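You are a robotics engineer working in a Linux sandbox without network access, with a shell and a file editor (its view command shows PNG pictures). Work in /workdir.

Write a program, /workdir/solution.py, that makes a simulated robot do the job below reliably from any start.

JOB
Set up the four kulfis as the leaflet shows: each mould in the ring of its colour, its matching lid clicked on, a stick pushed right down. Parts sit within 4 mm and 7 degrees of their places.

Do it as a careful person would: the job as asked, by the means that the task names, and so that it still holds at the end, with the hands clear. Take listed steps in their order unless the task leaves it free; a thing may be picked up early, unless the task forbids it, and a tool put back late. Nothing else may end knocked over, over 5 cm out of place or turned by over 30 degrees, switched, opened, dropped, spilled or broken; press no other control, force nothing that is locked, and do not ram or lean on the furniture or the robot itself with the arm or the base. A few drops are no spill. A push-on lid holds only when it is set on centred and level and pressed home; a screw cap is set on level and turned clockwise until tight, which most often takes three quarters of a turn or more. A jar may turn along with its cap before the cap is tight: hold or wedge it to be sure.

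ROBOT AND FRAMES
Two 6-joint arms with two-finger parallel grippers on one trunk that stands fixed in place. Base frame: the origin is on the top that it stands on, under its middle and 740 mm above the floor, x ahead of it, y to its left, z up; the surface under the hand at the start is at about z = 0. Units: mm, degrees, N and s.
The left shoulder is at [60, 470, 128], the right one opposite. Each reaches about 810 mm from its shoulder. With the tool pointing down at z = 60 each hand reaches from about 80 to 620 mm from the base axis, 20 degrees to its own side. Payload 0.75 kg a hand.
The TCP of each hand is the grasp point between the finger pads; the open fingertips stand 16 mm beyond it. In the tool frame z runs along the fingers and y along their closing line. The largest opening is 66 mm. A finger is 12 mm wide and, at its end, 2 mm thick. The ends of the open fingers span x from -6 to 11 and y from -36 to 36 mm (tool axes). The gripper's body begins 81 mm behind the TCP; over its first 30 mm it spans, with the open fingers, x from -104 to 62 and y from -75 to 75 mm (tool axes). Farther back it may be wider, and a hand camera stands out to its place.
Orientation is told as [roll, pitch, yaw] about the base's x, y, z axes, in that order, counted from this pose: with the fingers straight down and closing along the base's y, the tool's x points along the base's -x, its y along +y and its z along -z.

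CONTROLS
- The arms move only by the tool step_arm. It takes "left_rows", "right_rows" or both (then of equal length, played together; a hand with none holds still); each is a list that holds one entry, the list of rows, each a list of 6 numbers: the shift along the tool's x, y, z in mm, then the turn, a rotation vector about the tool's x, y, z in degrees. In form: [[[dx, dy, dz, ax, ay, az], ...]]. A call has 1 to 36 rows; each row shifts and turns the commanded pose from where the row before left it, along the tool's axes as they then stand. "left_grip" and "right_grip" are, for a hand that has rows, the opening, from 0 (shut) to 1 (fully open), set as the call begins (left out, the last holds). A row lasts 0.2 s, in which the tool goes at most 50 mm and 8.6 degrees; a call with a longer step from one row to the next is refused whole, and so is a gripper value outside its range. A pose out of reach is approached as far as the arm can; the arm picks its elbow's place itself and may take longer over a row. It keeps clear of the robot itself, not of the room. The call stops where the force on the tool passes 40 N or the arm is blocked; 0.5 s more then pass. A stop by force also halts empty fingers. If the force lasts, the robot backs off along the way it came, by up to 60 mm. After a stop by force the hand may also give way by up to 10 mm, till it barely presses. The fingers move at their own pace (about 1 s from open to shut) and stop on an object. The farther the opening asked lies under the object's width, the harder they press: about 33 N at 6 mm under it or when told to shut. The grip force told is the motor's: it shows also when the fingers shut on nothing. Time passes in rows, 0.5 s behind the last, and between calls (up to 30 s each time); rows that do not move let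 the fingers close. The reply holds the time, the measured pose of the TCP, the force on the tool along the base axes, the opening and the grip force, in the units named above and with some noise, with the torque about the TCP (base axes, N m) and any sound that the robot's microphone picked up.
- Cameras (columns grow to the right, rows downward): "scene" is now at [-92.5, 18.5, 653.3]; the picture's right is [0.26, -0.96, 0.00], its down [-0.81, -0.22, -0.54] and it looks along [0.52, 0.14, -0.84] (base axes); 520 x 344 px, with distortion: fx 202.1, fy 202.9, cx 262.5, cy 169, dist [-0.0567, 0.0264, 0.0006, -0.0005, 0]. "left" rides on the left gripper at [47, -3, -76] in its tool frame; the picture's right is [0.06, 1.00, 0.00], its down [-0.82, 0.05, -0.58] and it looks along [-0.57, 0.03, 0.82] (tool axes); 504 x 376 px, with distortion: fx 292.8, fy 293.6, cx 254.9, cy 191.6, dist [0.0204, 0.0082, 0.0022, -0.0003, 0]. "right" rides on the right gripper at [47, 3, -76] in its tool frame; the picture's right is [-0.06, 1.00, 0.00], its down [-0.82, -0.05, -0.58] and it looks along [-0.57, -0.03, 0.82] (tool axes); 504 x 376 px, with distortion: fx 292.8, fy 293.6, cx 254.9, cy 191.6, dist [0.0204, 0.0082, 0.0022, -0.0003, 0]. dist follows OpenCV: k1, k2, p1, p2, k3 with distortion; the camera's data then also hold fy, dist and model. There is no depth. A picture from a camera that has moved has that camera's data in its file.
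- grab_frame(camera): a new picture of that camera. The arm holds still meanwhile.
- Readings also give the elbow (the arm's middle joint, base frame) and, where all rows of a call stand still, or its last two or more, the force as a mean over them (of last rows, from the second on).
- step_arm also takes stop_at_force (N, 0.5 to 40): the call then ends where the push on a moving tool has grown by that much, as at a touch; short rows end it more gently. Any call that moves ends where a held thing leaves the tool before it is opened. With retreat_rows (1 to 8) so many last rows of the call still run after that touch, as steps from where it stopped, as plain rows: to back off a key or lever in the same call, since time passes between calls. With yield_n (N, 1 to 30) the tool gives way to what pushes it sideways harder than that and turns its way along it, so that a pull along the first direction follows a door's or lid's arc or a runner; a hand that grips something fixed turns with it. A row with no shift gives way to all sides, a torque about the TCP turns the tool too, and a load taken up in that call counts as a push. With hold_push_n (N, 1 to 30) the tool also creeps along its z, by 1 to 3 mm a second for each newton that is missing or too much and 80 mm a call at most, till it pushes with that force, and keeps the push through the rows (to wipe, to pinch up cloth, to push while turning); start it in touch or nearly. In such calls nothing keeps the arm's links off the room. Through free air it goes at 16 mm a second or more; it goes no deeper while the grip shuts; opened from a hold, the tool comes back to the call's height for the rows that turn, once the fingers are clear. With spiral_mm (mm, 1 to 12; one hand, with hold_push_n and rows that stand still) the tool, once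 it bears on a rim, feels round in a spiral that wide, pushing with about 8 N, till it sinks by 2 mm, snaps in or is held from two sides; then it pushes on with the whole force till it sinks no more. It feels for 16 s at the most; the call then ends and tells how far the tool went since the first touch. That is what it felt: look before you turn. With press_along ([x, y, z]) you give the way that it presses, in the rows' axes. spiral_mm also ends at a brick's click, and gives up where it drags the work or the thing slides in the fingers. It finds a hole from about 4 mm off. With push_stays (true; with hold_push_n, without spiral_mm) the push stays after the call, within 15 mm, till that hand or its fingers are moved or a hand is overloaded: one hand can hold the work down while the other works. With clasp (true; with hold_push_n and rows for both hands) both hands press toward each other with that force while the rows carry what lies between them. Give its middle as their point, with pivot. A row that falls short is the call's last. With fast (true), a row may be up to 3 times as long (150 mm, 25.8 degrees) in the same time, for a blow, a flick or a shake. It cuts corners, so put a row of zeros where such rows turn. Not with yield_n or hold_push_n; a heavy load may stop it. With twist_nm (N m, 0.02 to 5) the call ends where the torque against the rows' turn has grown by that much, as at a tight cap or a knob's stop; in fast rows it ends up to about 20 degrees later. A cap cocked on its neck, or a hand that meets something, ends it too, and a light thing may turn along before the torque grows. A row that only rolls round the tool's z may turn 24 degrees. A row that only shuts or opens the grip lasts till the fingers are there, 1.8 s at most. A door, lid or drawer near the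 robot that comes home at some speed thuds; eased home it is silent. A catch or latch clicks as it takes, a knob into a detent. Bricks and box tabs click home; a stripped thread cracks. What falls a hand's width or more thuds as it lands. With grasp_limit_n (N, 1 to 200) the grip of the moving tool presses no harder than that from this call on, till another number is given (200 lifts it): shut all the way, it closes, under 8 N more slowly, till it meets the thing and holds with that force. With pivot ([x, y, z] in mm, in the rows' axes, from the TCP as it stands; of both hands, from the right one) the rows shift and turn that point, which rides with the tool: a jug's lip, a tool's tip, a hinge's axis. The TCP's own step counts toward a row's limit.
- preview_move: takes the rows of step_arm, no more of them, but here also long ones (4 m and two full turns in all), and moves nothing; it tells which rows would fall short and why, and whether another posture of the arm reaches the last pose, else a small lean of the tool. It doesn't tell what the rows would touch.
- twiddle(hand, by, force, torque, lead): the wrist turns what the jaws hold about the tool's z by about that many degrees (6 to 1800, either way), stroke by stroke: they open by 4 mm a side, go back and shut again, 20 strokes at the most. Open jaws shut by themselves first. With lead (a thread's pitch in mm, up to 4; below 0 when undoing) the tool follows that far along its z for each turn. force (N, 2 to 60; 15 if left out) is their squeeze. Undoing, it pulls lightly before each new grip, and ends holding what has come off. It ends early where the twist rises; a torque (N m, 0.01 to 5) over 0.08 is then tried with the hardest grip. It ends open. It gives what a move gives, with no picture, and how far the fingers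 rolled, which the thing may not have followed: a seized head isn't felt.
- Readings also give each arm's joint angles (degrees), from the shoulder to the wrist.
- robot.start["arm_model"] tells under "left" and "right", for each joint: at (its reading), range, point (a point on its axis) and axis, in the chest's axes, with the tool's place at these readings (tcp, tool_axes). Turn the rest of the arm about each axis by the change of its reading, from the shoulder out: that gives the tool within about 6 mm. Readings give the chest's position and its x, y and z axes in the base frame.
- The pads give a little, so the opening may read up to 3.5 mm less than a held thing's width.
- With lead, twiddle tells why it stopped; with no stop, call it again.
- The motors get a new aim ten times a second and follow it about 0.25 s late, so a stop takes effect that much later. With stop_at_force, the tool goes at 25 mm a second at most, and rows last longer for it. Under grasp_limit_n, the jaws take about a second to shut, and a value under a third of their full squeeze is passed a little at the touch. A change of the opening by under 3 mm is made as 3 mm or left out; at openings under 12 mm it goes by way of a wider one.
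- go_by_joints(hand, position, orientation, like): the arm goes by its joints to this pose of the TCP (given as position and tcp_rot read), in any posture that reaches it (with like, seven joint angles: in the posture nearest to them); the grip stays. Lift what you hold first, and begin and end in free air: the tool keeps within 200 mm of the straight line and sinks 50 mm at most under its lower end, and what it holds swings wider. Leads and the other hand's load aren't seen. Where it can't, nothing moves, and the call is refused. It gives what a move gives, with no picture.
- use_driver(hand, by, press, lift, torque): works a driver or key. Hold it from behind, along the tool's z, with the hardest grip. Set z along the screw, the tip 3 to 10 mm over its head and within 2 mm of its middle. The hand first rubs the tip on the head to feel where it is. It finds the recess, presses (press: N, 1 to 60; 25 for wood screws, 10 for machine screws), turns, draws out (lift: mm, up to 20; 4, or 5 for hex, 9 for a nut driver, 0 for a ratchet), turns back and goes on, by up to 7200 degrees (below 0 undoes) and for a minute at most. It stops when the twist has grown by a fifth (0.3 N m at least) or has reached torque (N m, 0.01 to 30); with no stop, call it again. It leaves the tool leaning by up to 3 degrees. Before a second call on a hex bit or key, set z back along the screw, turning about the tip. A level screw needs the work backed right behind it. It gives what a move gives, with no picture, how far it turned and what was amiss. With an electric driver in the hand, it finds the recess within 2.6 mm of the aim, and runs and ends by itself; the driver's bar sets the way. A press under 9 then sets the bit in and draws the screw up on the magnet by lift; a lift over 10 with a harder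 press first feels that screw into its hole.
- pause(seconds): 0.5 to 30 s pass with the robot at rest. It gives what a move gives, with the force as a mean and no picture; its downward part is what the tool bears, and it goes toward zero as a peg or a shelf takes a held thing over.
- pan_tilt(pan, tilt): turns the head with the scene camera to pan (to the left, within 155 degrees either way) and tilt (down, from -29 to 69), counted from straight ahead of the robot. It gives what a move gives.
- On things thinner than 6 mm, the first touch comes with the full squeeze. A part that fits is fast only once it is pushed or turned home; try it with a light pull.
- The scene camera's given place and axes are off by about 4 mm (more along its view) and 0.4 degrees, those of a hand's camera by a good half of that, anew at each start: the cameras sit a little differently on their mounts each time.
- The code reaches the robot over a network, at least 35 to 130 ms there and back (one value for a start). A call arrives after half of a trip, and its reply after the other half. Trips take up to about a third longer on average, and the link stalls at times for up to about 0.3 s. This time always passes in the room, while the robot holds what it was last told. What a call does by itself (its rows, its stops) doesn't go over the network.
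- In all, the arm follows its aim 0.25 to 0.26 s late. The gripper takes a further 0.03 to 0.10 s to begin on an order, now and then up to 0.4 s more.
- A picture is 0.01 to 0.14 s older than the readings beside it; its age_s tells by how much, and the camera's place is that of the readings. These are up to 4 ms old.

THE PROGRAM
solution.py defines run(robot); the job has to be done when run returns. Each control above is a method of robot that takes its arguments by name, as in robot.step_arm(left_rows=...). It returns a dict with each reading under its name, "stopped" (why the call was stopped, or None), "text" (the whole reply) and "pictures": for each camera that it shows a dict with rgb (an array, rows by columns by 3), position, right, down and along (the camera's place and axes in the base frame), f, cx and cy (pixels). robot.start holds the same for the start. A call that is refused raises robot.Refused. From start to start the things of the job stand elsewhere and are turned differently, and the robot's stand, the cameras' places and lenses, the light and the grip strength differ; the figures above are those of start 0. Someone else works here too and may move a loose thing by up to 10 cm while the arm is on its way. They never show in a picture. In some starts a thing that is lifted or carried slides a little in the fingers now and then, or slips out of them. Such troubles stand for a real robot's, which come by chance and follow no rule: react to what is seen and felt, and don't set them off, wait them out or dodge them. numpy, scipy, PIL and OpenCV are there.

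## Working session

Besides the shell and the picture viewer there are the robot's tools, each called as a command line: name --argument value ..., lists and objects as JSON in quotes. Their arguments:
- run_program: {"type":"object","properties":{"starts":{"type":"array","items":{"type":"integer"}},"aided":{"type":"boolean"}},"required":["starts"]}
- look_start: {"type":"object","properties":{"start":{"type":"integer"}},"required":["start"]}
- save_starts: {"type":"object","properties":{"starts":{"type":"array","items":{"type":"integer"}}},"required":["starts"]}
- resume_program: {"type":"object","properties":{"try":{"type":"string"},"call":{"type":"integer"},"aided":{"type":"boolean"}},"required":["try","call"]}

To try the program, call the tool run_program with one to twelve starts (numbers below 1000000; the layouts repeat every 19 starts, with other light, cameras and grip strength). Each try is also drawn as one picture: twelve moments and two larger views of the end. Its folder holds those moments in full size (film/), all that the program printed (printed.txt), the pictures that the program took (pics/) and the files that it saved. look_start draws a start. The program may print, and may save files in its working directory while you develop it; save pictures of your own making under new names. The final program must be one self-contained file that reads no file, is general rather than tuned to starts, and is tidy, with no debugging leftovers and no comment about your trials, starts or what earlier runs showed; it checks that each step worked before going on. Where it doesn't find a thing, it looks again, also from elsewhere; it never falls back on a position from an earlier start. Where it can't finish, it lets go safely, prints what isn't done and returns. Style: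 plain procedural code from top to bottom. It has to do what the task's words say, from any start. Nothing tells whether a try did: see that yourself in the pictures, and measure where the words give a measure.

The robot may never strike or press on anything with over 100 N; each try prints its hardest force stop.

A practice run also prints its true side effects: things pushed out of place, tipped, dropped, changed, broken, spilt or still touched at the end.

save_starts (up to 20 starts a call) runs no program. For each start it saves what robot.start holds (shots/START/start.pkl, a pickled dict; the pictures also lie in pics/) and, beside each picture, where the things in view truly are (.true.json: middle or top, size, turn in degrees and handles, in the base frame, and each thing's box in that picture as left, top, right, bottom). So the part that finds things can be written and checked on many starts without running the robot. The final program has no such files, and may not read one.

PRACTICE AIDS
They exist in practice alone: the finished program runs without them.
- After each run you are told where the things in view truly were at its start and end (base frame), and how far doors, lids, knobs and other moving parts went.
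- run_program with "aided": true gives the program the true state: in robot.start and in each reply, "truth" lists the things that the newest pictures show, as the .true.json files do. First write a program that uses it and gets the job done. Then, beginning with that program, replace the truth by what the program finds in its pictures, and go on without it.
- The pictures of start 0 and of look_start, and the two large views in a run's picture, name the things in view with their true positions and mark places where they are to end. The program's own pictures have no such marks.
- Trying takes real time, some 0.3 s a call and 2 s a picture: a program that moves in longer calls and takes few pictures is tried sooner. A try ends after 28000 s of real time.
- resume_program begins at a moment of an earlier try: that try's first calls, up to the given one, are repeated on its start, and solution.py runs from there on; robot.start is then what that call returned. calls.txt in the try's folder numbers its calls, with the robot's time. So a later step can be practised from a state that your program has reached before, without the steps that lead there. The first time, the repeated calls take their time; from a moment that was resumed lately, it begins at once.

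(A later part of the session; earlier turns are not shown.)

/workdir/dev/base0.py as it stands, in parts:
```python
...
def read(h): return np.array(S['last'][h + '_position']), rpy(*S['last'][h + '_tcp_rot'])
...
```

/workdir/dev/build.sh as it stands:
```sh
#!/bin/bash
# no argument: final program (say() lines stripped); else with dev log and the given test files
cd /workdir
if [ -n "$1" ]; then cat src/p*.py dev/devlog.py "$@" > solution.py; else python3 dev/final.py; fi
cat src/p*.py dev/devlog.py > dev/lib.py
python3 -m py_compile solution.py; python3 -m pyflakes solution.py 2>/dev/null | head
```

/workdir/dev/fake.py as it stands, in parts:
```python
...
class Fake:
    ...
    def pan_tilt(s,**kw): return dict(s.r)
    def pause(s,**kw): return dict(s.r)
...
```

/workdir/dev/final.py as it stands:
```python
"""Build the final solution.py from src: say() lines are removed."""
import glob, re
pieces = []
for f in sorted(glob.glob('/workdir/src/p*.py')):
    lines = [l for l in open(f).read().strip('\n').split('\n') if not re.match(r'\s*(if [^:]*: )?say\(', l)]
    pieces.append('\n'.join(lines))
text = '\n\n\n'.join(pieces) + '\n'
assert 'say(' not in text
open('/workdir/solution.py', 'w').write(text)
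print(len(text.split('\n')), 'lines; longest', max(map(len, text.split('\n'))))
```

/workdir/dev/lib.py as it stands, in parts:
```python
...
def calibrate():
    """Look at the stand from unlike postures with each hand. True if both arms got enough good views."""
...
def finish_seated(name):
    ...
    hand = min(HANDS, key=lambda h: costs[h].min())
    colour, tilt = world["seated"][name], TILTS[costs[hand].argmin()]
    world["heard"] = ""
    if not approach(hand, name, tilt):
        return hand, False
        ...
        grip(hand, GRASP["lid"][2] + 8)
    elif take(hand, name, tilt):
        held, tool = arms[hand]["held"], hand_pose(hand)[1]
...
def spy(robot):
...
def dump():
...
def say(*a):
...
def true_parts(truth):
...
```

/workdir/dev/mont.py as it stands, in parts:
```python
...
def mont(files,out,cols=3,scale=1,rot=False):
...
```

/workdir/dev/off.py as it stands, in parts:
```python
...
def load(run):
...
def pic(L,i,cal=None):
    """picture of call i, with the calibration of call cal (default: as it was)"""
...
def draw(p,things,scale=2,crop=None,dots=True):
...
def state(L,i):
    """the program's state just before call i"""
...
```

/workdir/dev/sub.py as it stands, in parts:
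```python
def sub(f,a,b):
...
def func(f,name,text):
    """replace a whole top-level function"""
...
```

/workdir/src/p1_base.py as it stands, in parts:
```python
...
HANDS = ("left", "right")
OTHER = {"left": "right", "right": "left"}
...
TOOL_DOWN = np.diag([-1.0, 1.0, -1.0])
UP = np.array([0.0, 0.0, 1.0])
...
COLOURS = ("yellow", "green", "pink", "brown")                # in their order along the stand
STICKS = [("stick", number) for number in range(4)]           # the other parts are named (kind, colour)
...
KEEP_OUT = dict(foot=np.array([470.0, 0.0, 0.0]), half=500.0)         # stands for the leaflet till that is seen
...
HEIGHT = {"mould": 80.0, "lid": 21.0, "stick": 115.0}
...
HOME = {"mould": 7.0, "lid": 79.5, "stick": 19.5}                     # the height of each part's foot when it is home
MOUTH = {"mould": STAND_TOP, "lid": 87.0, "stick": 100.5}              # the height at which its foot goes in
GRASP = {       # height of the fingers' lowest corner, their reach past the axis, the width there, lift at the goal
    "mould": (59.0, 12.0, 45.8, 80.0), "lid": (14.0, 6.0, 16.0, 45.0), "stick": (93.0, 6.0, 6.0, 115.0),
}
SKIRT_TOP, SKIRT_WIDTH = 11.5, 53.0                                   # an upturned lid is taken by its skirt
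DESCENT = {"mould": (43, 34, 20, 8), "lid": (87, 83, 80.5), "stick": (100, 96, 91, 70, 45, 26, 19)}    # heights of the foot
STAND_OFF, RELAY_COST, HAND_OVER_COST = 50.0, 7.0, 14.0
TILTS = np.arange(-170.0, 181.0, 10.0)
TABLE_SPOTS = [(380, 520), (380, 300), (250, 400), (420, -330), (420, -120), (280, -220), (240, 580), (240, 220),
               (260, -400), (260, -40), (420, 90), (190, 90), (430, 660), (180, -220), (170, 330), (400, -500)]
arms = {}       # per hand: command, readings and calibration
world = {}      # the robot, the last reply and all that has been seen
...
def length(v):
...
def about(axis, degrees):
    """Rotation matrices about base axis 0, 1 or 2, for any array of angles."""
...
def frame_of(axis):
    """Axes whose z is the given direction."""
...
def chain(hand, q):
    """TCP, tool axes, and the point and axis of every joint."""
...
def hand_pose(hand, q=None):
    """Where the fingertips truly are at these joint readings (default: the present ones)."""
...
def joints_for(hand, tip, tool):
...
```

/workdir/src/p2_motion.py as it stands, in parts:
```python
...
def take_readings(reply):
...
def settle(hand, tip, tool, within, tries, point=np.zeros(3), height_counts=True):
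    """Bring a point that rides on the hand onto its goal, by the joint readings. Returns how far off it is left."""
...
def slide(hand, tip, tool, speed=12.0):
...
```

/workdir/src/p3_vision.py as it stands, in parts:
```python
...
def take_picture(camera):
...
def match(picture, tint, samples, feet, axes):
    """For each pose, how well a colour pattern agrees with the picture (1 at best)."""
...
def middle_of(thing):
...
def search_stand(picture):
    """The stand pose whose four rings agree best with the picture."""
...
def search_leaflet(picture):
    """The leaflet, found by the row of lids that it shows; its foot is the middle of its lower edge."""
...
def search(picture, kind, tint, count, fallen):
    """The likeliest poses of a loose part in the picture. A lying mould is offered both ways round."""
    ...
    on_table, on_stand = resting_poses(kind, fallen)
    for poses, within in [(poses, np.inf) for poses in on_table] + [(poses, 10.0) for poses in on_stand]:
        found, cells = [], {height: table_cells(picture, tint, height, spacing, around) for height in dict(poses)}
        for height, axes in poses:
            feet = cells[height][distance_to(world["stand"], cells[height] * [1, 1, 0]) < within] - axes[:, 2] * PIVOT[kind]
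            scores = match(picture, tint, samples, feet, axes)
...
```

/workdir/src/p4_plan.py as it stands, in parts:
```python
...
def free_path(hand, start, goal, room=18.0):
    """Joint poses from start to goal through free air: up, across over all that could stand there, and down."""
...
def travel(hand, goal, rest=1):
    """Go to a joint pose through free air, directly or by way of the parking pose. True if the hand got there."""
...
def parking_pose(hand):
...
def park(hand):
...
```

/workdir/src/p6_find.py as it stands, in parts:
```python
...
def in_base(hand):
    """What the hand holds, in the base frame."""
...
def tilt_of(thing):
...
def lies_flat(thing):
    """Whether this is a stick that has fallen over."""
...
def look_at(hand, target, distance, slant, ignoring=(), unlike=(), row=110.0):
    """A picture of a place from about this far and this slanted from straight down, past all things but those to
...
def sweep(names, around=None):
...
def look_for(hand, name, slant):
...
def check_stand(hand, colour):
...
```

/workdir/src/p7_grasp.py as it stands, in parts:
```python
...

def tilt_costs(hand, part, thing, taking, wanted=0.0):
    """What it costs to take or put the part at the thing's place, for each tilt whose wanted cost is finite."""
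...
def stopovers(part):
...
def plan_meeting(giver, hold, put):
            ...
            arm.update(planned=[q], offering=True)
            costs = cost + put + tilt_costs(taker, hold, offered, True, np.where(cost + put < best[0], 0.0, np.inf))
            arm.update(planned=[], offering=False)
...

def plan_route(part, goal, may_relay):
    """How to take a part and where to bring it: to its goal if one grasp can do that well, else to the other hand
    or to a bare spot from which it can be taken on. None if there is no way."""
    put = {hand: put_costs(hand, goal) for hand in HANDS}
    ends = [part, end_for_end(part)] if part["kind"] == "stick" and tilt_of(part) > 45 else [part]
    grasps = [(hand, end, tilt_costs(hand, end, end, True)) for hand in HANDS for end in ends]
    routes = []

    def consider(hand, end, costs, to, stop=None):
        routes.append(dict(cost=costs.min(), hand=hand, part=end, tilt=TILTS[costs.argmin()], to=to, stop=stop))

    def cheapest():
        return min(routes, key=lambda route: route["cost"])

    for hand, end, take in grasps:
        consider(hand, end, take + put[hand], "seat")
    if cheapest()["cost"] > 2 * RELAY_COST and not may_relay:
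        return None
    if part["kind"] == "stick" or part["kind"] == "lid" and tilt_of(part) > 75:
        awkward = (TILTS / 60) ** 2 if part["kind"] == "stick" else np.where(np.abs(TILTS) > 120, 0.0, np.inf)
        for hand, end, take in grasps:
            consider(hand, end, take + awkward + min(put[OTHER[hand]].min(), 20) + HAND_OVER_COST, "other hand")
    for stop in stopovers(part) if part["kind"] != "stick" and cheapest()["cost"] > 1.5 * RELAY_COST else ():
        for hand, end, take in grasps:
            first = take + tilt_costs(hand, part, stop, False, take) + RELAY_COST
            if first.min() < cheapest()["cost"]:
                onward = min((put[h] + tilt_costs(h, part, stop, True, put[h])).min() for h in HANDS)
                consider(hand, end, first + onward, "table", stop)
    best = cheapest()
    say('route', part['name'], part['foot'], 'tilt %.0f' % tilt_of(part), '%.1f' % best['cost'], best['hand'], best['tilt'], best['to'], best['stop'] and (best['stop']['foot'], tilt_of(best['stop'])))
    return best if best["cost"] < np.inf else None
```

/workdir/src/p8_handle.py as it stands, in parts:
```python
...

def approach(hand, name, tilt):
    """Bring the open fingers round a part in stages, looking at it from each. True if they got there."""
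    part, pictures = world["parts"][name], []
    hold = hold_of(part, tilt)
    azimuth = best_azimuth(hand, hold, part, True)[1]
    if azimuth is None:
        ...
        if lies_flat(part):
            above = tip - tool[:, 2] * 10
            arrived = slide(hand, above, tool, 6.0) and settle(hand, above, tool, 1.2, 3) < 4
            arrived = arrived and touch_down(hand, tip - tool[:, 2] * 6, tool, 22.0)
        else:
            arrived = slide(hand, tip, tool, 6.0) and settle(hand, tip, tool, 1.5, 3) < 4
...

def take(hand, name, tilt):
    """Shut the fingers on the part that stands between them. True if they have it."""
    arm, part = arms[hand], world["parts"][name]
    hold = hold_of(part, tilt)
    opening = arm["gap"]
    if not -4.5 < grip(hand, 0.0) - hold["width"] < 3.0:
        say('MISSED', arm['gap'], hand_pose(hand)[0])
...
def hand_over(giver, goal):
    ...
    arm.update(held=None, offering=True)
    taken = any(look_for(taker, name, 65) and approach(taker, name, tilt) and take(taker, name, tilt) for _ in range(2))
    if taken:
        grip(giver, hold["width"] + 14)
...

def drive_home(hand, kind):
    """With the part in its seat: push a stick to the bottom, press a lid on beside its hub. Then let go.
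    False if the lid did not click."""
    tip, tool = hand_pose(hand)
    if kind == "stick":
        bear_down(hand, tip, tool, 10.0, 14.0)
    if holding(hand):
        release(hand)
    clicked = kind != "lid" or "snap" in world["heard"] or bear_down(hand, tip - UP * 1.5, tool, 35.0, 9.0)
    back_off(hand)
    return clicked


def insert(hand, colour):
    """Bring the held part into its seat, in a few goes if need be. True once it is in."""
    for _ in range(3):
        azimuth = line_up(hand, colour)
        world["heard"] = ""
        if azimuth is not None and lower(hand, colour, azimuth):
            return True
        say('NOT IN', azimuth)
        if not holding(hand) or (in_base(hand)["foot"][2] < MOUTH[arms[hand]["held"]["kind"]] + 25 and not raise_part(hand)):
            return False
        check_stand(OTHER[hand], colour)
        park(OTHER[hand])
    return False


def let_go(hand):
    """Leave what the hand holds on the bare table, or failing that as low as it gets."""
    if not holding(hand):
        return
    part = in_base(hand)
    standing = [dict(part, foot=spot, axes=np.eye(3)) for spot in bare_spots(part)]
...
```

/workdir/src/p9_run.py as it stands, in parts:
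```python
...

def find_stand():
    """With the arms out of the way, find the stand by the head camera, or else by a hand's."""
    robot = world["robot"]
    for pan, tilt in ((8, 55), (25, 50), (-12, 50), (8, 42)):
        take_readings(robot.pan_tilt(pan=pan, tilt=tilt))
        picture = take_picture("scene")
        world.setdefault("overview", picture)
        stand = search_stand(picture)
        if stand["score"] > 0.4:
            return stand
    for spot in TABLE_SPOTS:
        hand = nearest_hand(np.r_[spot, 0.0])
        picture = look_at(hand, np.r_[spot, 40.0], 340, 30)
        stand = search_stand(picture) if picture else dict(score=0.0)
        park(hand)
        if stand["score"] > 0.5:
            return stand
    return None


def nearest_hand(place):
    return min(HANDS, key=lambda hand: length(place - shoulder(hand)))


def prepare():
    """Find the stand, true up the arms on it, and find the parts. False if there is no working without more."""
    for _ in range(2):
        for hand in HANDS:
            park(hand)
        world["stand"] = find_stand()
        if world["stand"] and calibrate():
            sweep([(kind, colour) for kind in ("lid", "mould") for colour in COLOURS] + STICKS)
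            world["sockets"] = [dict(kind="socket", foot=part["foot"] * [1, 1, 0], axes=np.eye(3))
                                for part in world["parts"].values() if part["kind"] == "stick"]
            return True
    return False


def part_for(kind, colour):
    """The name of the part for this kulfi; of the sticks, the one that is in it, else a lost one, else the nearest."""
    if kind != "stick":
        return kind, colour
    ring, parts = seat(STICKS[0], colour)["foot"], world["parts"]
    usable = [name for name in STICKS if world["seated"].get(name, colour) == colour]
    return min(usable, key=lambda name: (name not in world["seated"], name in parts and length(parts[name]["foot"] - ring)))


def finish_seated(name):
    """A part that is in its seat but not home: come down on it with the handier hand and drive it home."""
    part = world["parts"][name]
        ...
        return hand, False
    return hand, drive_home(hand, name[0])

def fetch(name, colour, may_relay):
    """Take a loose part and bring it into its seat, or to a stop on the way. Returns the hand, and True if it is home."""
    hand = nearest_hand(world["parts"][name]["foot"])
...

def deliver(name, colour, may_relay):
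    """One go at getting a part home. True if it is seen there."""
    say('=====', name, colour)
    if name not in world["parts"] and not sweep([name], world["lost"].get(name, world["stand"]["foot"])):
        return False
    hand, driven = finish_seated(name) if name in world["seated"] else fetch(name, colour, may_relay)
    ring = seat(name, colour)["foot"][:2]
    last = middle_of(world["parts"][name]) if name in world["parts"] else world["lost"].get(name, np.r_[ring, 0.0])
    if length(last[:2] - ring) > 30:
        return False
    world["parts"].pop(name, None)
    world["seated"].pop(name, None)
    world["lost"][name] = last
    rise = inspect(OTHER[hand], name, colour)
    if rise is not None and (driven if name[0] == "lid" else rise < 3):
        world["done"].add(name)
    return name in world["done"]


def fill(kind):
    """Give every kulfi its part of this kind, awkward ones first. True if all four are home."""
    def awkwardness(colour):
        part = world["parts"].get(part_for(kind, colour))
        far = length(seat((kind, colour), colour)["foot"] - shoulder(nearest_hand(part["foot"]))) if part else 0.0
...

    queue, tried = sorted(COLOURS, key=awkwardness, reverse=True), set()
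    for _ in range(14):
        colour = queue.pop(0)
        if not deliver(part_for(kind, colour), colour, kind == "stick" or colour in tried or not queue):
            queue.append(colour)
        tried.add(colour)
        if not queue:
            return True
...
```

```bash
cd /workdir && ./py - <<'E'
from sub import *
sub('p8','''            above = tip - tool[:, 2] * 10
            arrived = slide(hand, above, tool, 6.0) and settle(hand, above, tool, 1.2, 3) < 4
            arrived = arrived and touch_down(hand, tip - tool[:, 2] * 6, tool, 22.0)
''','''            tip = tip + UP * 14
            arrived = slide(hand, tip, tool, 6.0) and settle(hand, tip, tool, 1.2, 3) < 4 and touch_down(hand, tip, tool, 28.0)
''')
func('p8','line_up','''
def line_up(hand, colour, azimuth):
    """Bring the held part just over its seat and true it up there by the other hand's camera. True if that worked."""
    arm, kind = arms[hand], arms[hand]["held"]["kind"]
    goal, mouth, views = seat(arm["held"]["name"], colour), MOUTH[kind], []
    if not travel(hand, joints_for(hand, *pose_over(hand, goal, azimuth, mouth + 36))):
        return False
    arm["planned"] = [joints_for(hand, *pose_over(hand, goal, azimuth, z)) for z in np.linspace(HOME[kind], mouth, 4)]
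    lined = (holding(hand) and watch(hand, colour, views) and slide(hand, *pose_over(hand, goal, azimuth, mouth + 14))
             and holding(hand) and watch(hand, colour, views))
    arm["planned"] = []
    return lined
''')
func('p8','insert','''
def insert(hand, colour):
    """Bring the held part into its seat, in a few goes if need be. True once it is in."""
    arm = arms[hand]
    name = arm["held"]["name"]
    for _ in range(3):
        azimuth = best_azimuth(hand, arm["held"], seat(name, colour), False)[1]
        if azimuth is None:
            return False
        world["heard"] = ""
        if line_up(hand, colour, azimuth) and lower(hand, colour, azimuth):
            return True
        say('NOT IN', azimuth)
        if not holding(hand) or (in_base(hand)["foot"][2] < MOUTH[name[0]] + 25 and not raise_part(hand)):
            return False
        arm["failed"].append(hand_at(arm["held"], seat(name, colour), azimuth))
        check_stand(OTHER[hand], colour)
        park(OTHER[hand])
    return False
''')
func('p9','find_stand','''
def find_stand():
    """With the arms out of the way, find the leaflet and the stand by the head camera, or else the stand by a hand's."""
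    robot, stand = world["robot"], dict(score=0.0)
    for pan, tilt in ((8, 55), (25, 50), (-12, 50), (8, 42)):
        take_readings(robot.pan_tilt(pan=pan, tilt=tilt))
        picture = take_picture("scene")
        world.setdefault("overview", picture)
        if world["leaflet"] is KEEP_OUT:
            world["leaflet"] = search_leaflet(picture)
        if stand["score"] < 0.4:
            stand = search_stand(picture)
        if stand["score"] >= 0.4 and world["leaflet"] is not KEEP_OUT:
            break
    for spot in TABLE_SPOTS:
        if stand["score"] >= 0.4:
            return stand
        hand = nearest_hand(np.r_[spot, 0.0])
        picture = look_at(hand, np.r_[spot, 40.0], 340, 30)
        stand = search_stand(picture) if picture else stand
        park(hand)
    return None
''')
func('p9','prepare','''
def prepare():
    """Find the stand, true up the arms on it, and find the parts. False if there is no working without more."""
    for _ in range(2):
        for hand in HANDS:
            park(hand)
        first_seen = world["stand"] = find_stand()
        if first_seen and calibrate():
            if world["leaflet"] is not KEEP_OUT:
                world["leaflet"]["foot"] += np.clip(world["stand"]["foot"] - first_seen["foot"], -15, 15)
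            sweep([(kind, colour) for kind in ("lid", "mould") for colour in COLOURS] + STICKS)
            world["sockets"] = [dict(kind="socket", foot=part["foot"] * [1, 1, 0], axes=np.eye(3))
                                for part in world["parts"].values() if part["kind"] == "stick"]
            say('leaflet', world['leaflet'], 'sticks', np.array([s['foot'][:2] for s in world['sockets']]).tolist())
            return True
    return False
''')
func('p9','part_for','''
def part_for(kind, colour):
    """The name of the part for this kulfi. Of the sticks: the one that is in it, else one just lost, else the nearest
    of those least tried."""
    if kind != "stick":
        return kind, colour
    ring, parts = seat(STICKS[0], colour)["foot"], world["parts"]
    usable = [name for name in STICKS if world["seated"].get(name, colour) == colour]
    return min(usable, key=lambda name: (name not in world["seated"], name not in world["lost"], world["goes"].get(name, 0),
                                         length(parts[name]["foot"] - ring) if name in parts else np.inf))
''')
func('p9','deliver','''
def deliver(name, colour, may_relay):
    """One go at getting a part home. True if it is seen there, or a lid was heard to click."""
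    say('=====', name, colour)
    world["goes"][name] = world["goes"].get(name, 0) + 1
    last = world["lost"].pop(name, world["stand"]["foot"])
    if name not in world["parts"] and not sweep([name], last):
        return False
    again = name in world["seated"]
    hand, clicked = finish_seated(name) if again else fetch(name, colour, may_relay)
    last = middle_of(world["parts"][name]) if name in world["parts"] else world["lost"].get(name)
    if last is None or length((last - seat(name, colour)["foot"])[:2]) > 30:
        return False
    world["seated"].pop(name, None)
    rise = inspect(OTHER[hand], name, colour)
    if clicked:
        world["parts"][name], world["seated"][name] = seat(name, colour), colour
    if clicked or rise is not None and (again and world["goes"][name] > 3 and rise < 1.5 if name[0] == "lid" else rise < 3):
        world["done"].add(name)
    elif name not in world["parts"]:
        world["lost"][name] = last
    return name in world["done"]
''')
sub('p9','''    queue, tried = sorted(COLOURS, key=awkwardness, reverse=True), set()
    for _ in range(14):
        colour = queue.pop(0)
        if not deliver(part_for(kind, colour), colour, kind == "stick" or colour in tried or not queue):
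            queue.append(colour)
''','''    queue, tried = sorted(COLOURS, key=awkwardness, reverse=True), set()
    for _ in range(18):
        colour = queue.pop(0)
        name = part_for(kind, colour)
        if not deliver(name, colour, kind == "stick" or colour in tried or not queue):
            queue.insert(0 if name in world["lost"] else len(queue), colour)
''')
func('p8','drive_home','''
def drive_home(hand, kind):
    """With the part in its seat: push a stick to the bottom, press a lid on beside its hub. Then let go.
    True if a lid clicked."""
    tip, tool = hand_pose(hand)
    if kind == "stick":
        bear_down(hand, tip, tool, 10.0, 14.0)
    if holding(hand):
        release(hand)
    clicked = kind == "lid" and ("snap" in world["heard"] or bear_down(hand, tip - UP * 1.5, tool, 35.0, 9.0))
    back_off(hand)
    return clicked
''')
sub('p9','''Returns the hand, and True if it is home."""''','''Returns the hand, and whether it clicked."""''')
E
sed -n '/^def fetch/,/^def deliver/p' src/p9_run.py; cat dev/t_full.py; cat dev/fake.py | head -60
```

```text
def fetch(name, colour, may_relay):
    """Take a loose part and bring it into its seat, or to a stop on the way. Returns the hand, and whether it clicked."""
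    hand = nearest_hand(world["parts"][name]["foot"])
    for _ in range(5):
        park(OTHER[hand])
        if name not in world["parts"]:
            break
        if not locate(hand, name):
            continue
        goal = seat(name, colour)
        route = plan_route(world["parts"][name], goal, may_relay)
        if route is None:
            break
        if route["hand"] != hand:
            hand = route["hand"]
            continue
        world["parts"][name] = route["part"]
        if not (approach(hand, name, route["tilt"]) and take(hand, name, route["tilt"])):
            continue
        if raise_part(hand):
            if route["to"] == "other hand" and hand_over(hand, goal):
                hand, route["to"] = OTHER[hand], "seat"
            if route["to"] == "seat" and insert(hand, colour):
                return hand, drive_home(hand, name[0])
            if route["to"] == "table" and holding(hand) and put_down(hand, route["stop"]):
                continue
        let_go(hand)
        break
    return hand, False


def deliver(name, colour, may_relay):
_run = run
def run(robot):
    try: _run(spy(robot))
    finally: dump()
"""kinematic stand-in for dry runs: no physics, start pictures only"""
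import sys,pickle,json,numpy as np,importlib.util
spec=importlib.util.spec_from_file_location('sol','/workdir/solution.py'); S=importlib.util.module_from_spec(spec); spec.loader.exec_module(S)
class Fake:
    class Refused(Exception): pass
    def __init__(s,n):
        s.start=pickle.load(open(f'/workdir/shots/{n}/start.pkl','rb')); s.start['truth']=json.load(open(f'/workdir/shots/{n}/pics/000_scene.true.json'))['things']
        s.r={k:v for k,v in s.start.items() if k!='pictures'}; s.cmd={h:(np.array(s.r[h+'_position'])+[0,0,9],S.TOOL_DOWN) for h in S.HANDS}
    def step_arm(s,**kw):
        for h in S.HANDS:
            if h+'_rows' in kw:
                p,R=s.cmd[h]
                for r in kw[h+'_rows'][0]:
                    assert np.linalg.norm(r[:3])<=50 and np.linalg.norm(r[3:])<=8.6,r
                    p=p+R@r[:3]; R=R@S.turn(r[3:]); s.r['time']+=0.2
                s.cmd[h]=p,R; q=S.solve_joints(h,p,R); q=q-S.sag(h,q); p,R=S.chain(h,q)[:2]
                s.r[h+'_position']=p; s.r[h+'_tcp_rot']=S.Rotation.from_matrix(R@S.TOOL_DOWN).as_euler('xyz',degrees=True); s.r[h+'_joint angles']=np.insert(q,2,0)
                if h+'_grip' in kw: s.r[h+'_finger_gap']=66*kw[h+'_grip']
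        s.r['time']+=0.6; return dict(s.r)
    def pan_tilt(s,**kw): return dict(s.r)
    def pause(s,**kw): return dict(s.r)
    def grab_frame(s,camera): return dict(pictures={camera:s.start['pictures'][camera]},truth=s.start['truth'])
if __name__=='__main__':
    import os; os.chdir('/tmp'); S.run(Fake(int(sys.argv[1])))
```

```bash
cd /workdir && ./py - <<'E'
from sub import *
sub('p9','''    if clicked or rise is not None and (again and world["goes"][name] > 3 and rise < 1.5 if name[0] == "lid" else rise < 3):
''','''    pressed = name[0] != "lid" or again and world["goes"][name] > 3
    if clicked or pressed and rise is not None and rise < (1.5 if name[0] == "lid" else 3.0):
''')
E
cat > dev/t_drop.py <<'E'

# dev test: parts are let go in mid-carry
_send, _run = send, run
DROPPED, DROP_P = set(), dict(mould=0.6, lid=0.6, stick=0.85)
def send(hand, commands, **options):
    arm = arms[hand]; held = arm['held']
    if held and not options and len(commands) > 6 and held['name'] not in DROPPED and length(np.diff(chain(hand, np.array(commands))[0], axis=0)).max() > 20:
        DROPPED.add(held['name'])
        if RNG.random() < DROP_P[held['kind']]:
            k = int(RNG.integers(3, min(len(commands) - 1, 10)))
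            if not _send(hand, commands[:k]): return False
            say('DROP', held['name'], 'row', k, 'of', len(commands), in_base(hand)['foot'], 'tilt %.0f' % tilt_of(in_base(hand)))
            _send(hand, commands[k:k + 3], **{hand + '_grip': 1.0})
            take_readings(world['robot'].pause(seconds=1.5))
            _send(hand, [arm['command']] * 2, **{hand + '_grip': 0.0}); arm['gap'] = 0.0
            return False
    return _send(hand, commands, **options)
_sweep = sweep
def sweep(names, around=None):
    ok = _sweep(names, around)
    if around is not None:
        p = world['parts'].get(names[0])
        say('FOUND' if ok else 'NOTFOUND', names[0], *((p['foot'] + p['axes'][:, 2] * HEIGHT[p['kind']] / 2, 'tilt %.0f' % tilt_of(p), '%.2f' % p['support'], p['seen']) if p else ()),
            'true', [(t['t']['centre'], t['t']['tilt']) for k, t in true_parts(world.get('truth', [])).items() if k == names[0] and k[0] != 'stick' or k[0] == names[0][0] == 'stick' and t['t']['tilt'] > 8])
    return ok
_deliver, TRIES = deliver, {}
def deliver(name, colour, may_relay):
    below = dict(lid='mould', stick='lid').get(name[0])
    TRIES[name[0], colour] = TRIES.get((name[0], colour), 0) + 1
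    if below and (below, colour) not in world['done']: return True
    if TRIES[name[0], colour] > 5:
        say('GIVEUP', name, colour); return True
    return _deliver(name, colour, may_relay)
def run(robot):
    global RNG
    RNG = np.random.default_rng(int(abs(robot.start['left_position'][0]) * 10))
    try: _run(spy(robot))
    finally: dump()
E
dev/build.sh dev/t_drop.py; cat > /tmp/a.py <<'E'
from off import *
def prep(run,i):
    L=load(run); state(L,i); world['leaflet']=search_leaflet(L[0]['overview'])
    s0=[e['stand'] for e in L[1:] if e['stand']][0]; world['leaflet']['foot']+=L[70]['stand']['foot']-s0['foot']
    for h in HANDS: arms[h]['failed']=[]; arms[h]['q']=parking_pose(h)
    return L
for run,i,name,col in (('014_start3',108,('mould','green'),'green'),('014_start6',73,('mould','yellow'),'yellow'),('014_start6',154,('mould','pink'),'pink'),('014_start3',513,('stick',2),'pink'),('014_start11',599,('stick',1),'yellow'),('014_start6',382,('stick',3),'green'),('014_start9',315,('lid','yellow'),'yellow')):
    L=prep(run,i); p=world['parts'][name]; t0=time.time()
    if name[0]=='stick':
        c={'014_start3':[507,-143,8],'014_start11':[561,-182,8],'014_start6':[390,-179,6]}[run]; ax=frame_of(p['axes'][:,2]*[1,1,0]); p=world['parts'][name]=dict(p,axes=ax,foot=c-ax[:,2]*57.5)
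    plan_route(p,seat(name,col),True); print('   ',run,'%.1fs'%(time.time()-t0),world['leaflet'])
L=load('014_start10'); state(L,407); world['leaflet']=search_leaflet(L[0]['overview']); arms['right']['failed']=[]
print(free_path('right',arms['right']['q'],parking_pose('right')),free_path('right',arms['right']['q'],parking_pose('right'),7.))
E
./py /tmp/a.py
```

```text
#-1 t0 route ('mould', 'green') [389.48 222.99  14.51] tilt 84 inf left -170.0 seat None
    014_start3 1.3s {'foot': array([495.03,  87.85,   0.  ]), 'half': 222.0}
#-1 t0 route ('mould', 'yellow') [511.79 246.98  15.91] tilt 85 16.5 left 80.0 table (array([170.  , 259.74,  15.5 ]), np.float64(83.5))
    014_start6 7.1s {'foot': array([533.99,  26.11,   0.  ]), 'half': 222.0}
#-1 t0 route ('mould', 'pink') [521.07 137.34  15.16] tilt 84 10.2 left -60.0 seat None
    014_start6 1.3s {'foot': array([533.99,  26.11,   0.  ]), 'half': 222.0}
#-1 t0 route ('stick', 2) [ 561.27 -161.99    8.  ] tilt 90 inf left -170.0 seat None
    014_start3 0.5s {'foot': array([495.03,  87.85,   0.  ]), 'half': 222.0}
#-1 t0 route ('stick', 1) [ 614.46 -203.17    8.  ] tilt 90 19.0 right -110.0 other hand None
    014_start11 0.4s {'foot': array([528.06, 208.26,   0.  ]), 'half': 222.0}
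#-1 t0 route ('stick', 3) [ 443.29 -157.4     6.  ] tilt 90 5.7 right 70.0 seat None
    014_start6 0.7s {'foot': array([533.99,  26.11,   0.  ]), 'half': 222.0}
#-1 t0 route ('lid', 'yellow') [503.   -19.42  22.35] tilt 177 14.0 right -150.0 other hand None
    014_start9 1.7s {'foot': array([549.41,   9.22,   0.  ]), 'half': 222.0}
None [array([ 43.92, -21.67, 133.37,  -8.64,  45.76,  32.31]), array([  3.27, -23.04,  91.53,   6.34, 111.25,   4.14])]
```

```bash
cd /workdir && cat > /tmp/a.py <<'E'
from off import *
L=load('014_start3'); ims=[]
for i in (105,107,510,512):
    p=pic(L,i); ims.append(draw(p,[],1.0))
mont(ims,'v/a.png',4,0.85)
state(L,108); print(world['stand']['foot'],world['stand']['axes'][:,0]); p=world['parts']['mould','green']; print(p['foot'],p['axes'][:,2])
state(L,513)
for n,p in world['parts'].items():
    if n[0]=='stick': print(n,p['foot'],p['axes'][:,2])
E
./py /tmp/a.py
```

```text
[300.01 139.43   0.  ] [1.   0.06 0.  ]
[389.48 222.99  14.51] [-0.98 -0.16  0.11]
('stick', 0) [ 439.54 -223.31    6.59] [-0.  0.  1.]
('stick', 1) [ 439.66 -264.24    6.84] [-0.  0.  1.]
('stick', 3) [192.53 133.68  19.5 ] [0. 0. 1.]
('stick', 2) [ 556.31 -160.68    3.79] [-0.94  0.33  0.1 ]
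```

View /workdir/v/a.png

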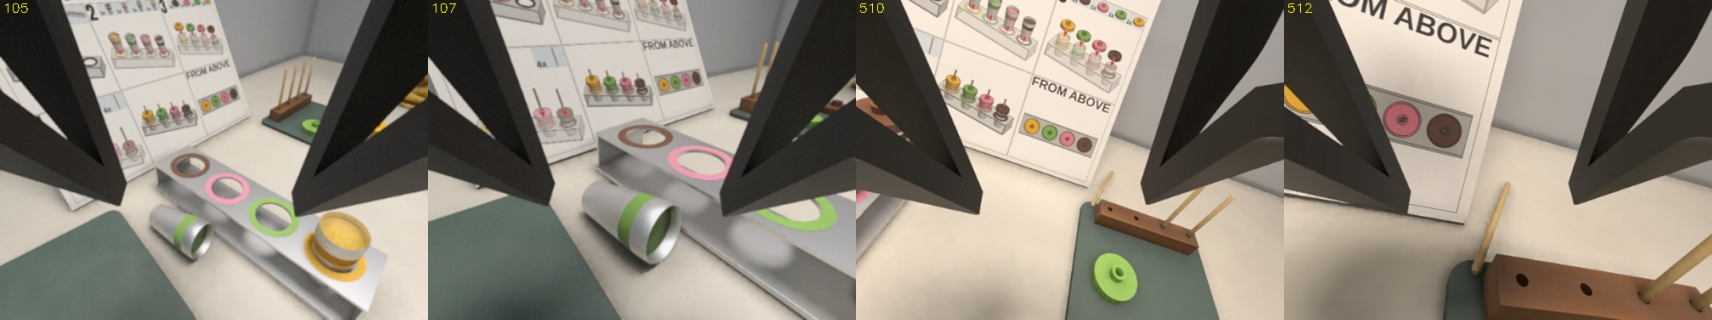

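```bash
cd /workdir && ./py - <<'E'
from sub import *
sub('p1','''SKIRT_TOP, SKIRT_WIDTH''','''WAIST = {"mould": (22.0, 38.0), "stick": (57.0, 6.0)}                 # height and width of a grasp for tight places
SKIRT_TOP, SKIRT_WIDTH''')
func('p7','hold_of','''
def hold_of(part, tilt, by_waist=False):
    """A part in the frame of a hand whose fingers come down on it, tilted from its axis by so much."""
    lowest, depth, width = GRASP[part["kind"]][:3]
    axes = (about(1, -tilt) @ TOOL_DOWN).T
    corner, lead = 6 * abs(np.sin(np.radians(tilt))), depth * np.cos(np.radians(tilt))
    height = lowest + corner + lead
    if by_waist:
        height, width = WAIST[part["kind"]]
    elif part["kind"] == "lid" and abs(tilt) > 90:
        height, width = SKIRT_TOP - corner + lead, SKIRT_WIDTH
    return dict(name=part["name"], kind=part["kind"], tint=part["tint"], width=width, axes=axes,
                foot=-UP * depth - axes[:, 2] * height)
''')
func('p7','tilt_costs','''
def tilt_costs(hand, part, thing, taking, wanted=0.0, by_waist=False):
    """What it costs to take or put the part at the thing's place, for each tilt whose wanted cost is finite."""
    return np.array([best_azimuth(hand, hold_of(part, tilt, by_waist), thing, taking)[0] if np.isfinite(cost) else np.inf
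                     for tilt, cost in zip(TILTS, np.broadcast_to(wanted, TILTS.shape))])
''')
func('p7','plan_route','''
def plan_route(part, goal, may_relay):
    """How to take a part and where to bring it: to its goal if one grasp can do that well, else to the other hand
    or to a bare spot from which it can be taken on. None if there is no way."""
    kind, fallen = part["kind"], tilt_of(part) > 45
    put = {hand: put_costs(hand, goal) for hand in HANDS}
    ends = [part, end_for_end(part)] if lies_flat(part) else [part]
    grasps = [dict(hand=hand, part=end, by_waist=False, costs=tilt_costs(hand, end, end, True))
              for hand in HANDS for end in ends]
    routes = []

    def consider(grasp, costs, to, stop=None):
        hold = hold_of(part, TILTS[costs.argmin()], grasp["by_waist"])
        routes.append(dict(grasp, cost=costs.min(), hold=hold, to=to, stop=stop))

    def cheapest():
        return min(routes, key=lambda route: route["cost"])

    for grasp in grasps:
        consider(grasp, grasp["costs"] + put[grasp["hand"]], "seat")
    if cheapest()["cost"] > 2 * RELAY_COST and not may_relay:
        return None
    if kind == "stick" or kind == "lid" and tilt_of(part) > 75:
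        awkward = (TILTS / 60) ** 2 if kind == "stick" else np.where(np.abs(TILTS) > 120, 0.0, np.inf)
        for grasp in grasps:
            consider(grasp, grasp["costs"] + awkward + min(put[OTHER[grasp["hand"]]].min(), 20) + HAND_OVER_COST, "other hand")
    if fallen and kind in WAIST and cheapest()["cost"] > 2 * RELAY_COST:
        grasps += [dict(hand=hand, part=part, by_waist=True, costs=tilt_costs(hand, part, part, True, by_waist=True) + 3)
                   for hand in HANDS]
    for stop in stopovers(part) if (fallen or kind != "stick") and cheapest()["cost"] > 1.5 * RELAY_COST else ():
        for grasp in grasps:
            wanted = np.where(grasp["costs"] + RELAY_COST < cheapest()["cost"], grasp["costs"] + RELAY_COST, np.inf)
            first = wanted + tilt_costs(grasp["hand"], part, stop, False, wanted, grasp["by_waist"])
            if first.min() < cheapest()["cost"]:
                onward = min((put[h] + tilt_costs(h, part, stop, True, put[h])).min() for h in HANDS)
                consider(grasp, first + min(onward, 2 * HAND_OVER_COST if kind == "stick" else np.inf), "table", stop)
    best = cheapest()
    say('route', part['name'], part['foot'], 'tilt %.0f' % tilt_of(part), '%.1f' % best['cost'], best['hand'], round(np.degrees(np.arctan2(best['hold']['axes'][0, 2], -best['hold']['axes'][2, 2]))), 'waist' * best['by_waist'], best['to'], best['stop'] and (best['stop']['foot'], round(tilt_of(best['stop']))))
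    return best if best["cost"] < np.inf else None
''')
sub('p8','''def approach(hand, name, tilt):
    """Bring the open fingers round a part in stages, looking at it from each. True if they got there."""
    part, pictures = world["parts"][name], []
    hold = hold_of(part, tilt)
''','''def approach(hand, hold):
    """Bring the open fingers round a part in stages, looking at it from each. True if they got there."""
    name, pictures = hold["name"], []
    part = world["parts"][name]
''')
sub('p8','''def take(hand, name, tilt):
    """Shut the fingers on the part that stands between them. True if they have it."""
    arm, part = arms[hand], world["parts"][name]
    hold = hold_of(part, tilt)
    opening = arm["gap"]
''','''def take(hand, hold):
    """Shut the fingers on the part that stands between them. True if they have it."""
    arm, name = arms[hand], hold["name"]
    part, opening = world["parts"][name], arm["gap"]
''')
sub('p8','''    taken = any(look_for(taker, name, 65) and approach(taker, name, tilt) and take(taker, name, tilt) for _ in range(2))
''','''    new_hold = hold_of(part, tilt)
    taken = any(look_for(taker, name, 65) and approach(taker, new_hold) and take(taker, new_hold) for _ in range(2))
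''')
sub('p9','''    colour, tilt = world["seated"][name], TILTS[costs[hand].argmin()]
    world["heard"] = ""
    if not approach(hand, name, tilt):''','''    colour, hold = world["seated"][name], hold_of(part, TILTS[costs[hand].argmin()])
    world["heard"] = ""
    if not approach(hand, hold):''')
sub('p9','elif take(hand, name, tilt):','elif take(hand, hold):')
sub('p9','''(approach(hand, name, route["tilt"]) and take(hand, name, route["tilt"]))''','''(approach(hand, route["hold"]) and take(hand, route["hold"]))''')
E
dev/build.sh dev/t_drop.py; cat > /tmp/a.py <<'E'
from off import *
def prep(run,i):
    L=load(run); state(L,i); world['leaflet']=search_leaflet(L[0]['overview'])
    s0=[e['stand'] for e in L[1:] if e['stand']][0]; world['leaflet']['foot']+=L[70]['stand']['foot']-s0['foot']
    for h in HANDS: arms[h]['failed']=[]; arms[h]['q']=parking_pose(h)
    return L
for run,i,name,col in (('014_start3',108,('mould','green'),'green'),('014_start6',73,('mould','yellow'),'yellow'),('014_start3',513,('stick',2),'pink'),('014_start11',599,('stick',1),'yellow'),('014_start17',60,('mould','yellow'),'yellow')):
    L=prep(run,i); p=world['parts'][name]; t0=time.time()
    if name[0]=='stick':
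        c={'014_start3':[507,-143,8],'014_start11':[561,-182,8],'014_start6':[390,-179,6]}[run]; ax=frame_of(p['axes'][:,2]*[1,1,0]); p=world['parts'][name]=dict(p,axes=ax,foot=c-ax[:,2]*57.5)
    plan_route(p,seat(name,col),True); print('   ',run,'%.1fs'%(time.time()-t0))
E
./py /tmp/a.py
```

```text
#-1 t0 route ('mould', 'green') [389.48 222.99  14.51] tilt 84 18.7 left -90 waist table (array([130.26, -20.  ,  15.5 ]), 84)
    014_start3 13.2s
#-1 t0 route ('mould', 'yellow') [511.79 246.98  15.91] tilt 85 16.5 left -80  table (array([170.  , 259.74,  15.5 ]), 84)
    014_start6 8.5s
#-1 t0 route ('stick', 2) [ 561.27 -161.99    8.  ] tilt 90 19.8 right -60 waist table (array([192.5, -40. ,   3. ]), 90)
    014_start3 2.0s
#-1 t0 route ('stick', 1) [ 614.46 -203.17    8.  ] tilt 90 13.1 right 110  table (array([ 270.66, -280.66,    3.  ]), 90)
    014_start11 4.3s
#-1 t0 route ('mould', 'yellow') [322.01 576.21  17.45] tilt 84 12.0 left -90  table (array([438.1, 128.1,  15.5]), 84)
    014_start17 24.3s
```

```bash
cd /workdir && ./py - <<'E'
from sub import *
sub('p7','''        for grasp in grasps:
            wanted = np.where(grasp["costs"] + RELAY_COST < cheapest()["cost"], grasp["costs"] + RELAY_COST, np.inf)
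            first = wanted + tilt_costs(grasp["hand"], part, stop, False, wanted, grasp["by_waist"])
            if first.min() < cheapest()["cost"]:
                onward = min((put[h] + tilt_costs(h, part, stop, True, put[h])).min() for h in HANDS)
                consider(grasp, first + min(onward, 2 * HAND_OVER_COST if kind == "stick" else np.inf), "table", stop)
''','''        firsts = [within(grasp["costs"] + RELAY_COST, cheapest()["cost"]) for grasp in grasps]
        firsts = [first + tilt_costs(grasp["hand"], part, stop, False, first, grasp["by_waist"])
                  for grasp, first in zip(grasps, firsts)]
        left = cheapest()["cost"] - np.min(firsts)
        onward = min((put[h] + tilt_costs(h, part, stop, True, within(put[h], left))).min() for h in HANDS)
        for grasp, first in zip(grasps, firsts):
            consider(grasp, first + min(onward, 2 * HAND_OVER_COST if kind == "stick" else np.inf), "table", stop)
''')
sub('p7','''def plan_route(''','''def within(costs, limit):
    return np.where(costs < limit, costs, np.inf)


def plan_route(''')
sub('p7','''        left = cheapest()["cost"] - np.min(firsts)
''','''        left = min(cheapest()["cost"], 99.0) - np.min(firsts)
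''')
sub('p3','''    for poses, within in [(poses, np.inf) for poses in on_table] + [(poses, 10.0) for poses in on_stand]:''','''    for poses, near in [(poses, np.inf) for poses in on_table] + [(poses, 10.0) for poses in on_stand]:''')
sub('p3','[1, 1, 0]) < within]','[1, 1, 0]) < near]')
sub('p7','np.where(cost + put < best[0], 0.0, np.inf))','within(cost + put, best[0]))')
E
dev/build.sh dev/t_drop.py; ./py /tmp/a.py; cat > dev/drops.py <<'E'
"""one line per part that was dropped or had trouble: dev/drops.py 015"""
import sys,glob,re
for d in sorted(glob.glob(f'/workdir/runs/{sys.argv[1]}_start*'),key=lambda s:int(s.split('start')[-1])):
    lines=open(d+'/log.txt').read().split('\n'); segs=[]; key=None
    for l in lines:
        m=re.match(r"#(\d+) t(\d+) ===== \('(\w+)', '?(\w+)'?\) (\w+)",l)
        if m:
            k=(m[3],m[5])
            if k!=key: segs.append([f'{m[3]} {m[5]} #{m[1]}:']); key=k
            else: segs[-1].append('|')
            continue
        if not segs: continue
        s=segs[-1]; w=l.split()
        if 'left the tool' in l: s.append('SLIP')
        elif '!!' in l and not re.search(r"None \{'heard': '[^']*'\}$",l): s.append('!!'+w[1]+' '+' '.join(w[3:12]))
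        elif len(w)>2:
            if w[2] in('DROP','MISSED','GIVEUP','NOTFOUND','meeting'): s.append(w[2]+(w[0] if w[2]!='DROP' else ''))
            elif w[2]=='NO': s.append('NOAPPR'+w[-1]+w[0])
            elif w[2]=='NOT' : s.append('notin')
            elif w[2]=='FOUND':
                n=re.findall(r'-?\d+\.?\d*',l.split(')',1)[1].split('true')[0]); s.append('found(%s,%s,%s t%s)'%(*[round(float(x)) for x in n[:3]],n[3]))
            elif w[2]=='route':
                m=re.search(r'tilt \d+ (\S+) (\w+) (-?\d+) (.*?)(None|\(|$)',l)
                s.append('noroute' if m[1]=='inf' else m[2][0]+m[3]+('' if 'seat' in m[4] else '>'+m[4].strip().replace(' ','')))
    print('##',d.split('/')[-1],open(d+'/printed.txt').read().strip()[-150:],'t',re.findall(r' t(\d+) ',' '.join(lines))[-1])
    for s in segs:
        t=' '.join(s).replace('DROP notin |','DROP').replace('SLIP notin |','SLIP')
        if len(s)>2 and not (len(sys.argv)>2 and re.fullmatch(r'[^:]*: (\S+ )?\S+ DROP found\([^)]*\) [lr]-?\d+',t)): print('  ',t[:330])
E
```

```text
#-1 t0 route ('mould', 'green') [389.48 222.99  14.51] tilt 84 18.7 left -90 waist table (array([130.26, -20.  ,  15.5 ]), 84)
    014_start3 7.4s
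#-1 t0 route ('mould', 'yellow') [511.79 246.98  15.91] tilt 85 16.5 left -80  table (array([170.  , 259.74,  15.5 ]), 84)
    014_start6 1.9s
#-1 t0 route ('stick', 2) [ 561.27 -161.99    8.  ] tilt 90 19.8 right -60 waist table (array([192.5, -40. ,   3. ]), 90)
    014_start3 1.2s
#-1 t0 route ('stick', 1) [ 614.46 -203.17    8.  ] tilt 90 13.1 right 110  table (array([ 270.66, -280.66,    3.  ]), 90)
    014_start11 2.1s
#-1 t0 route ('mould', 'yellow') [322.01 576.21  17.45] tilt 84 12.0 left -90  table (array([438.1, 128.1,  15.5]), 84)
    014_start17 14.2s
```

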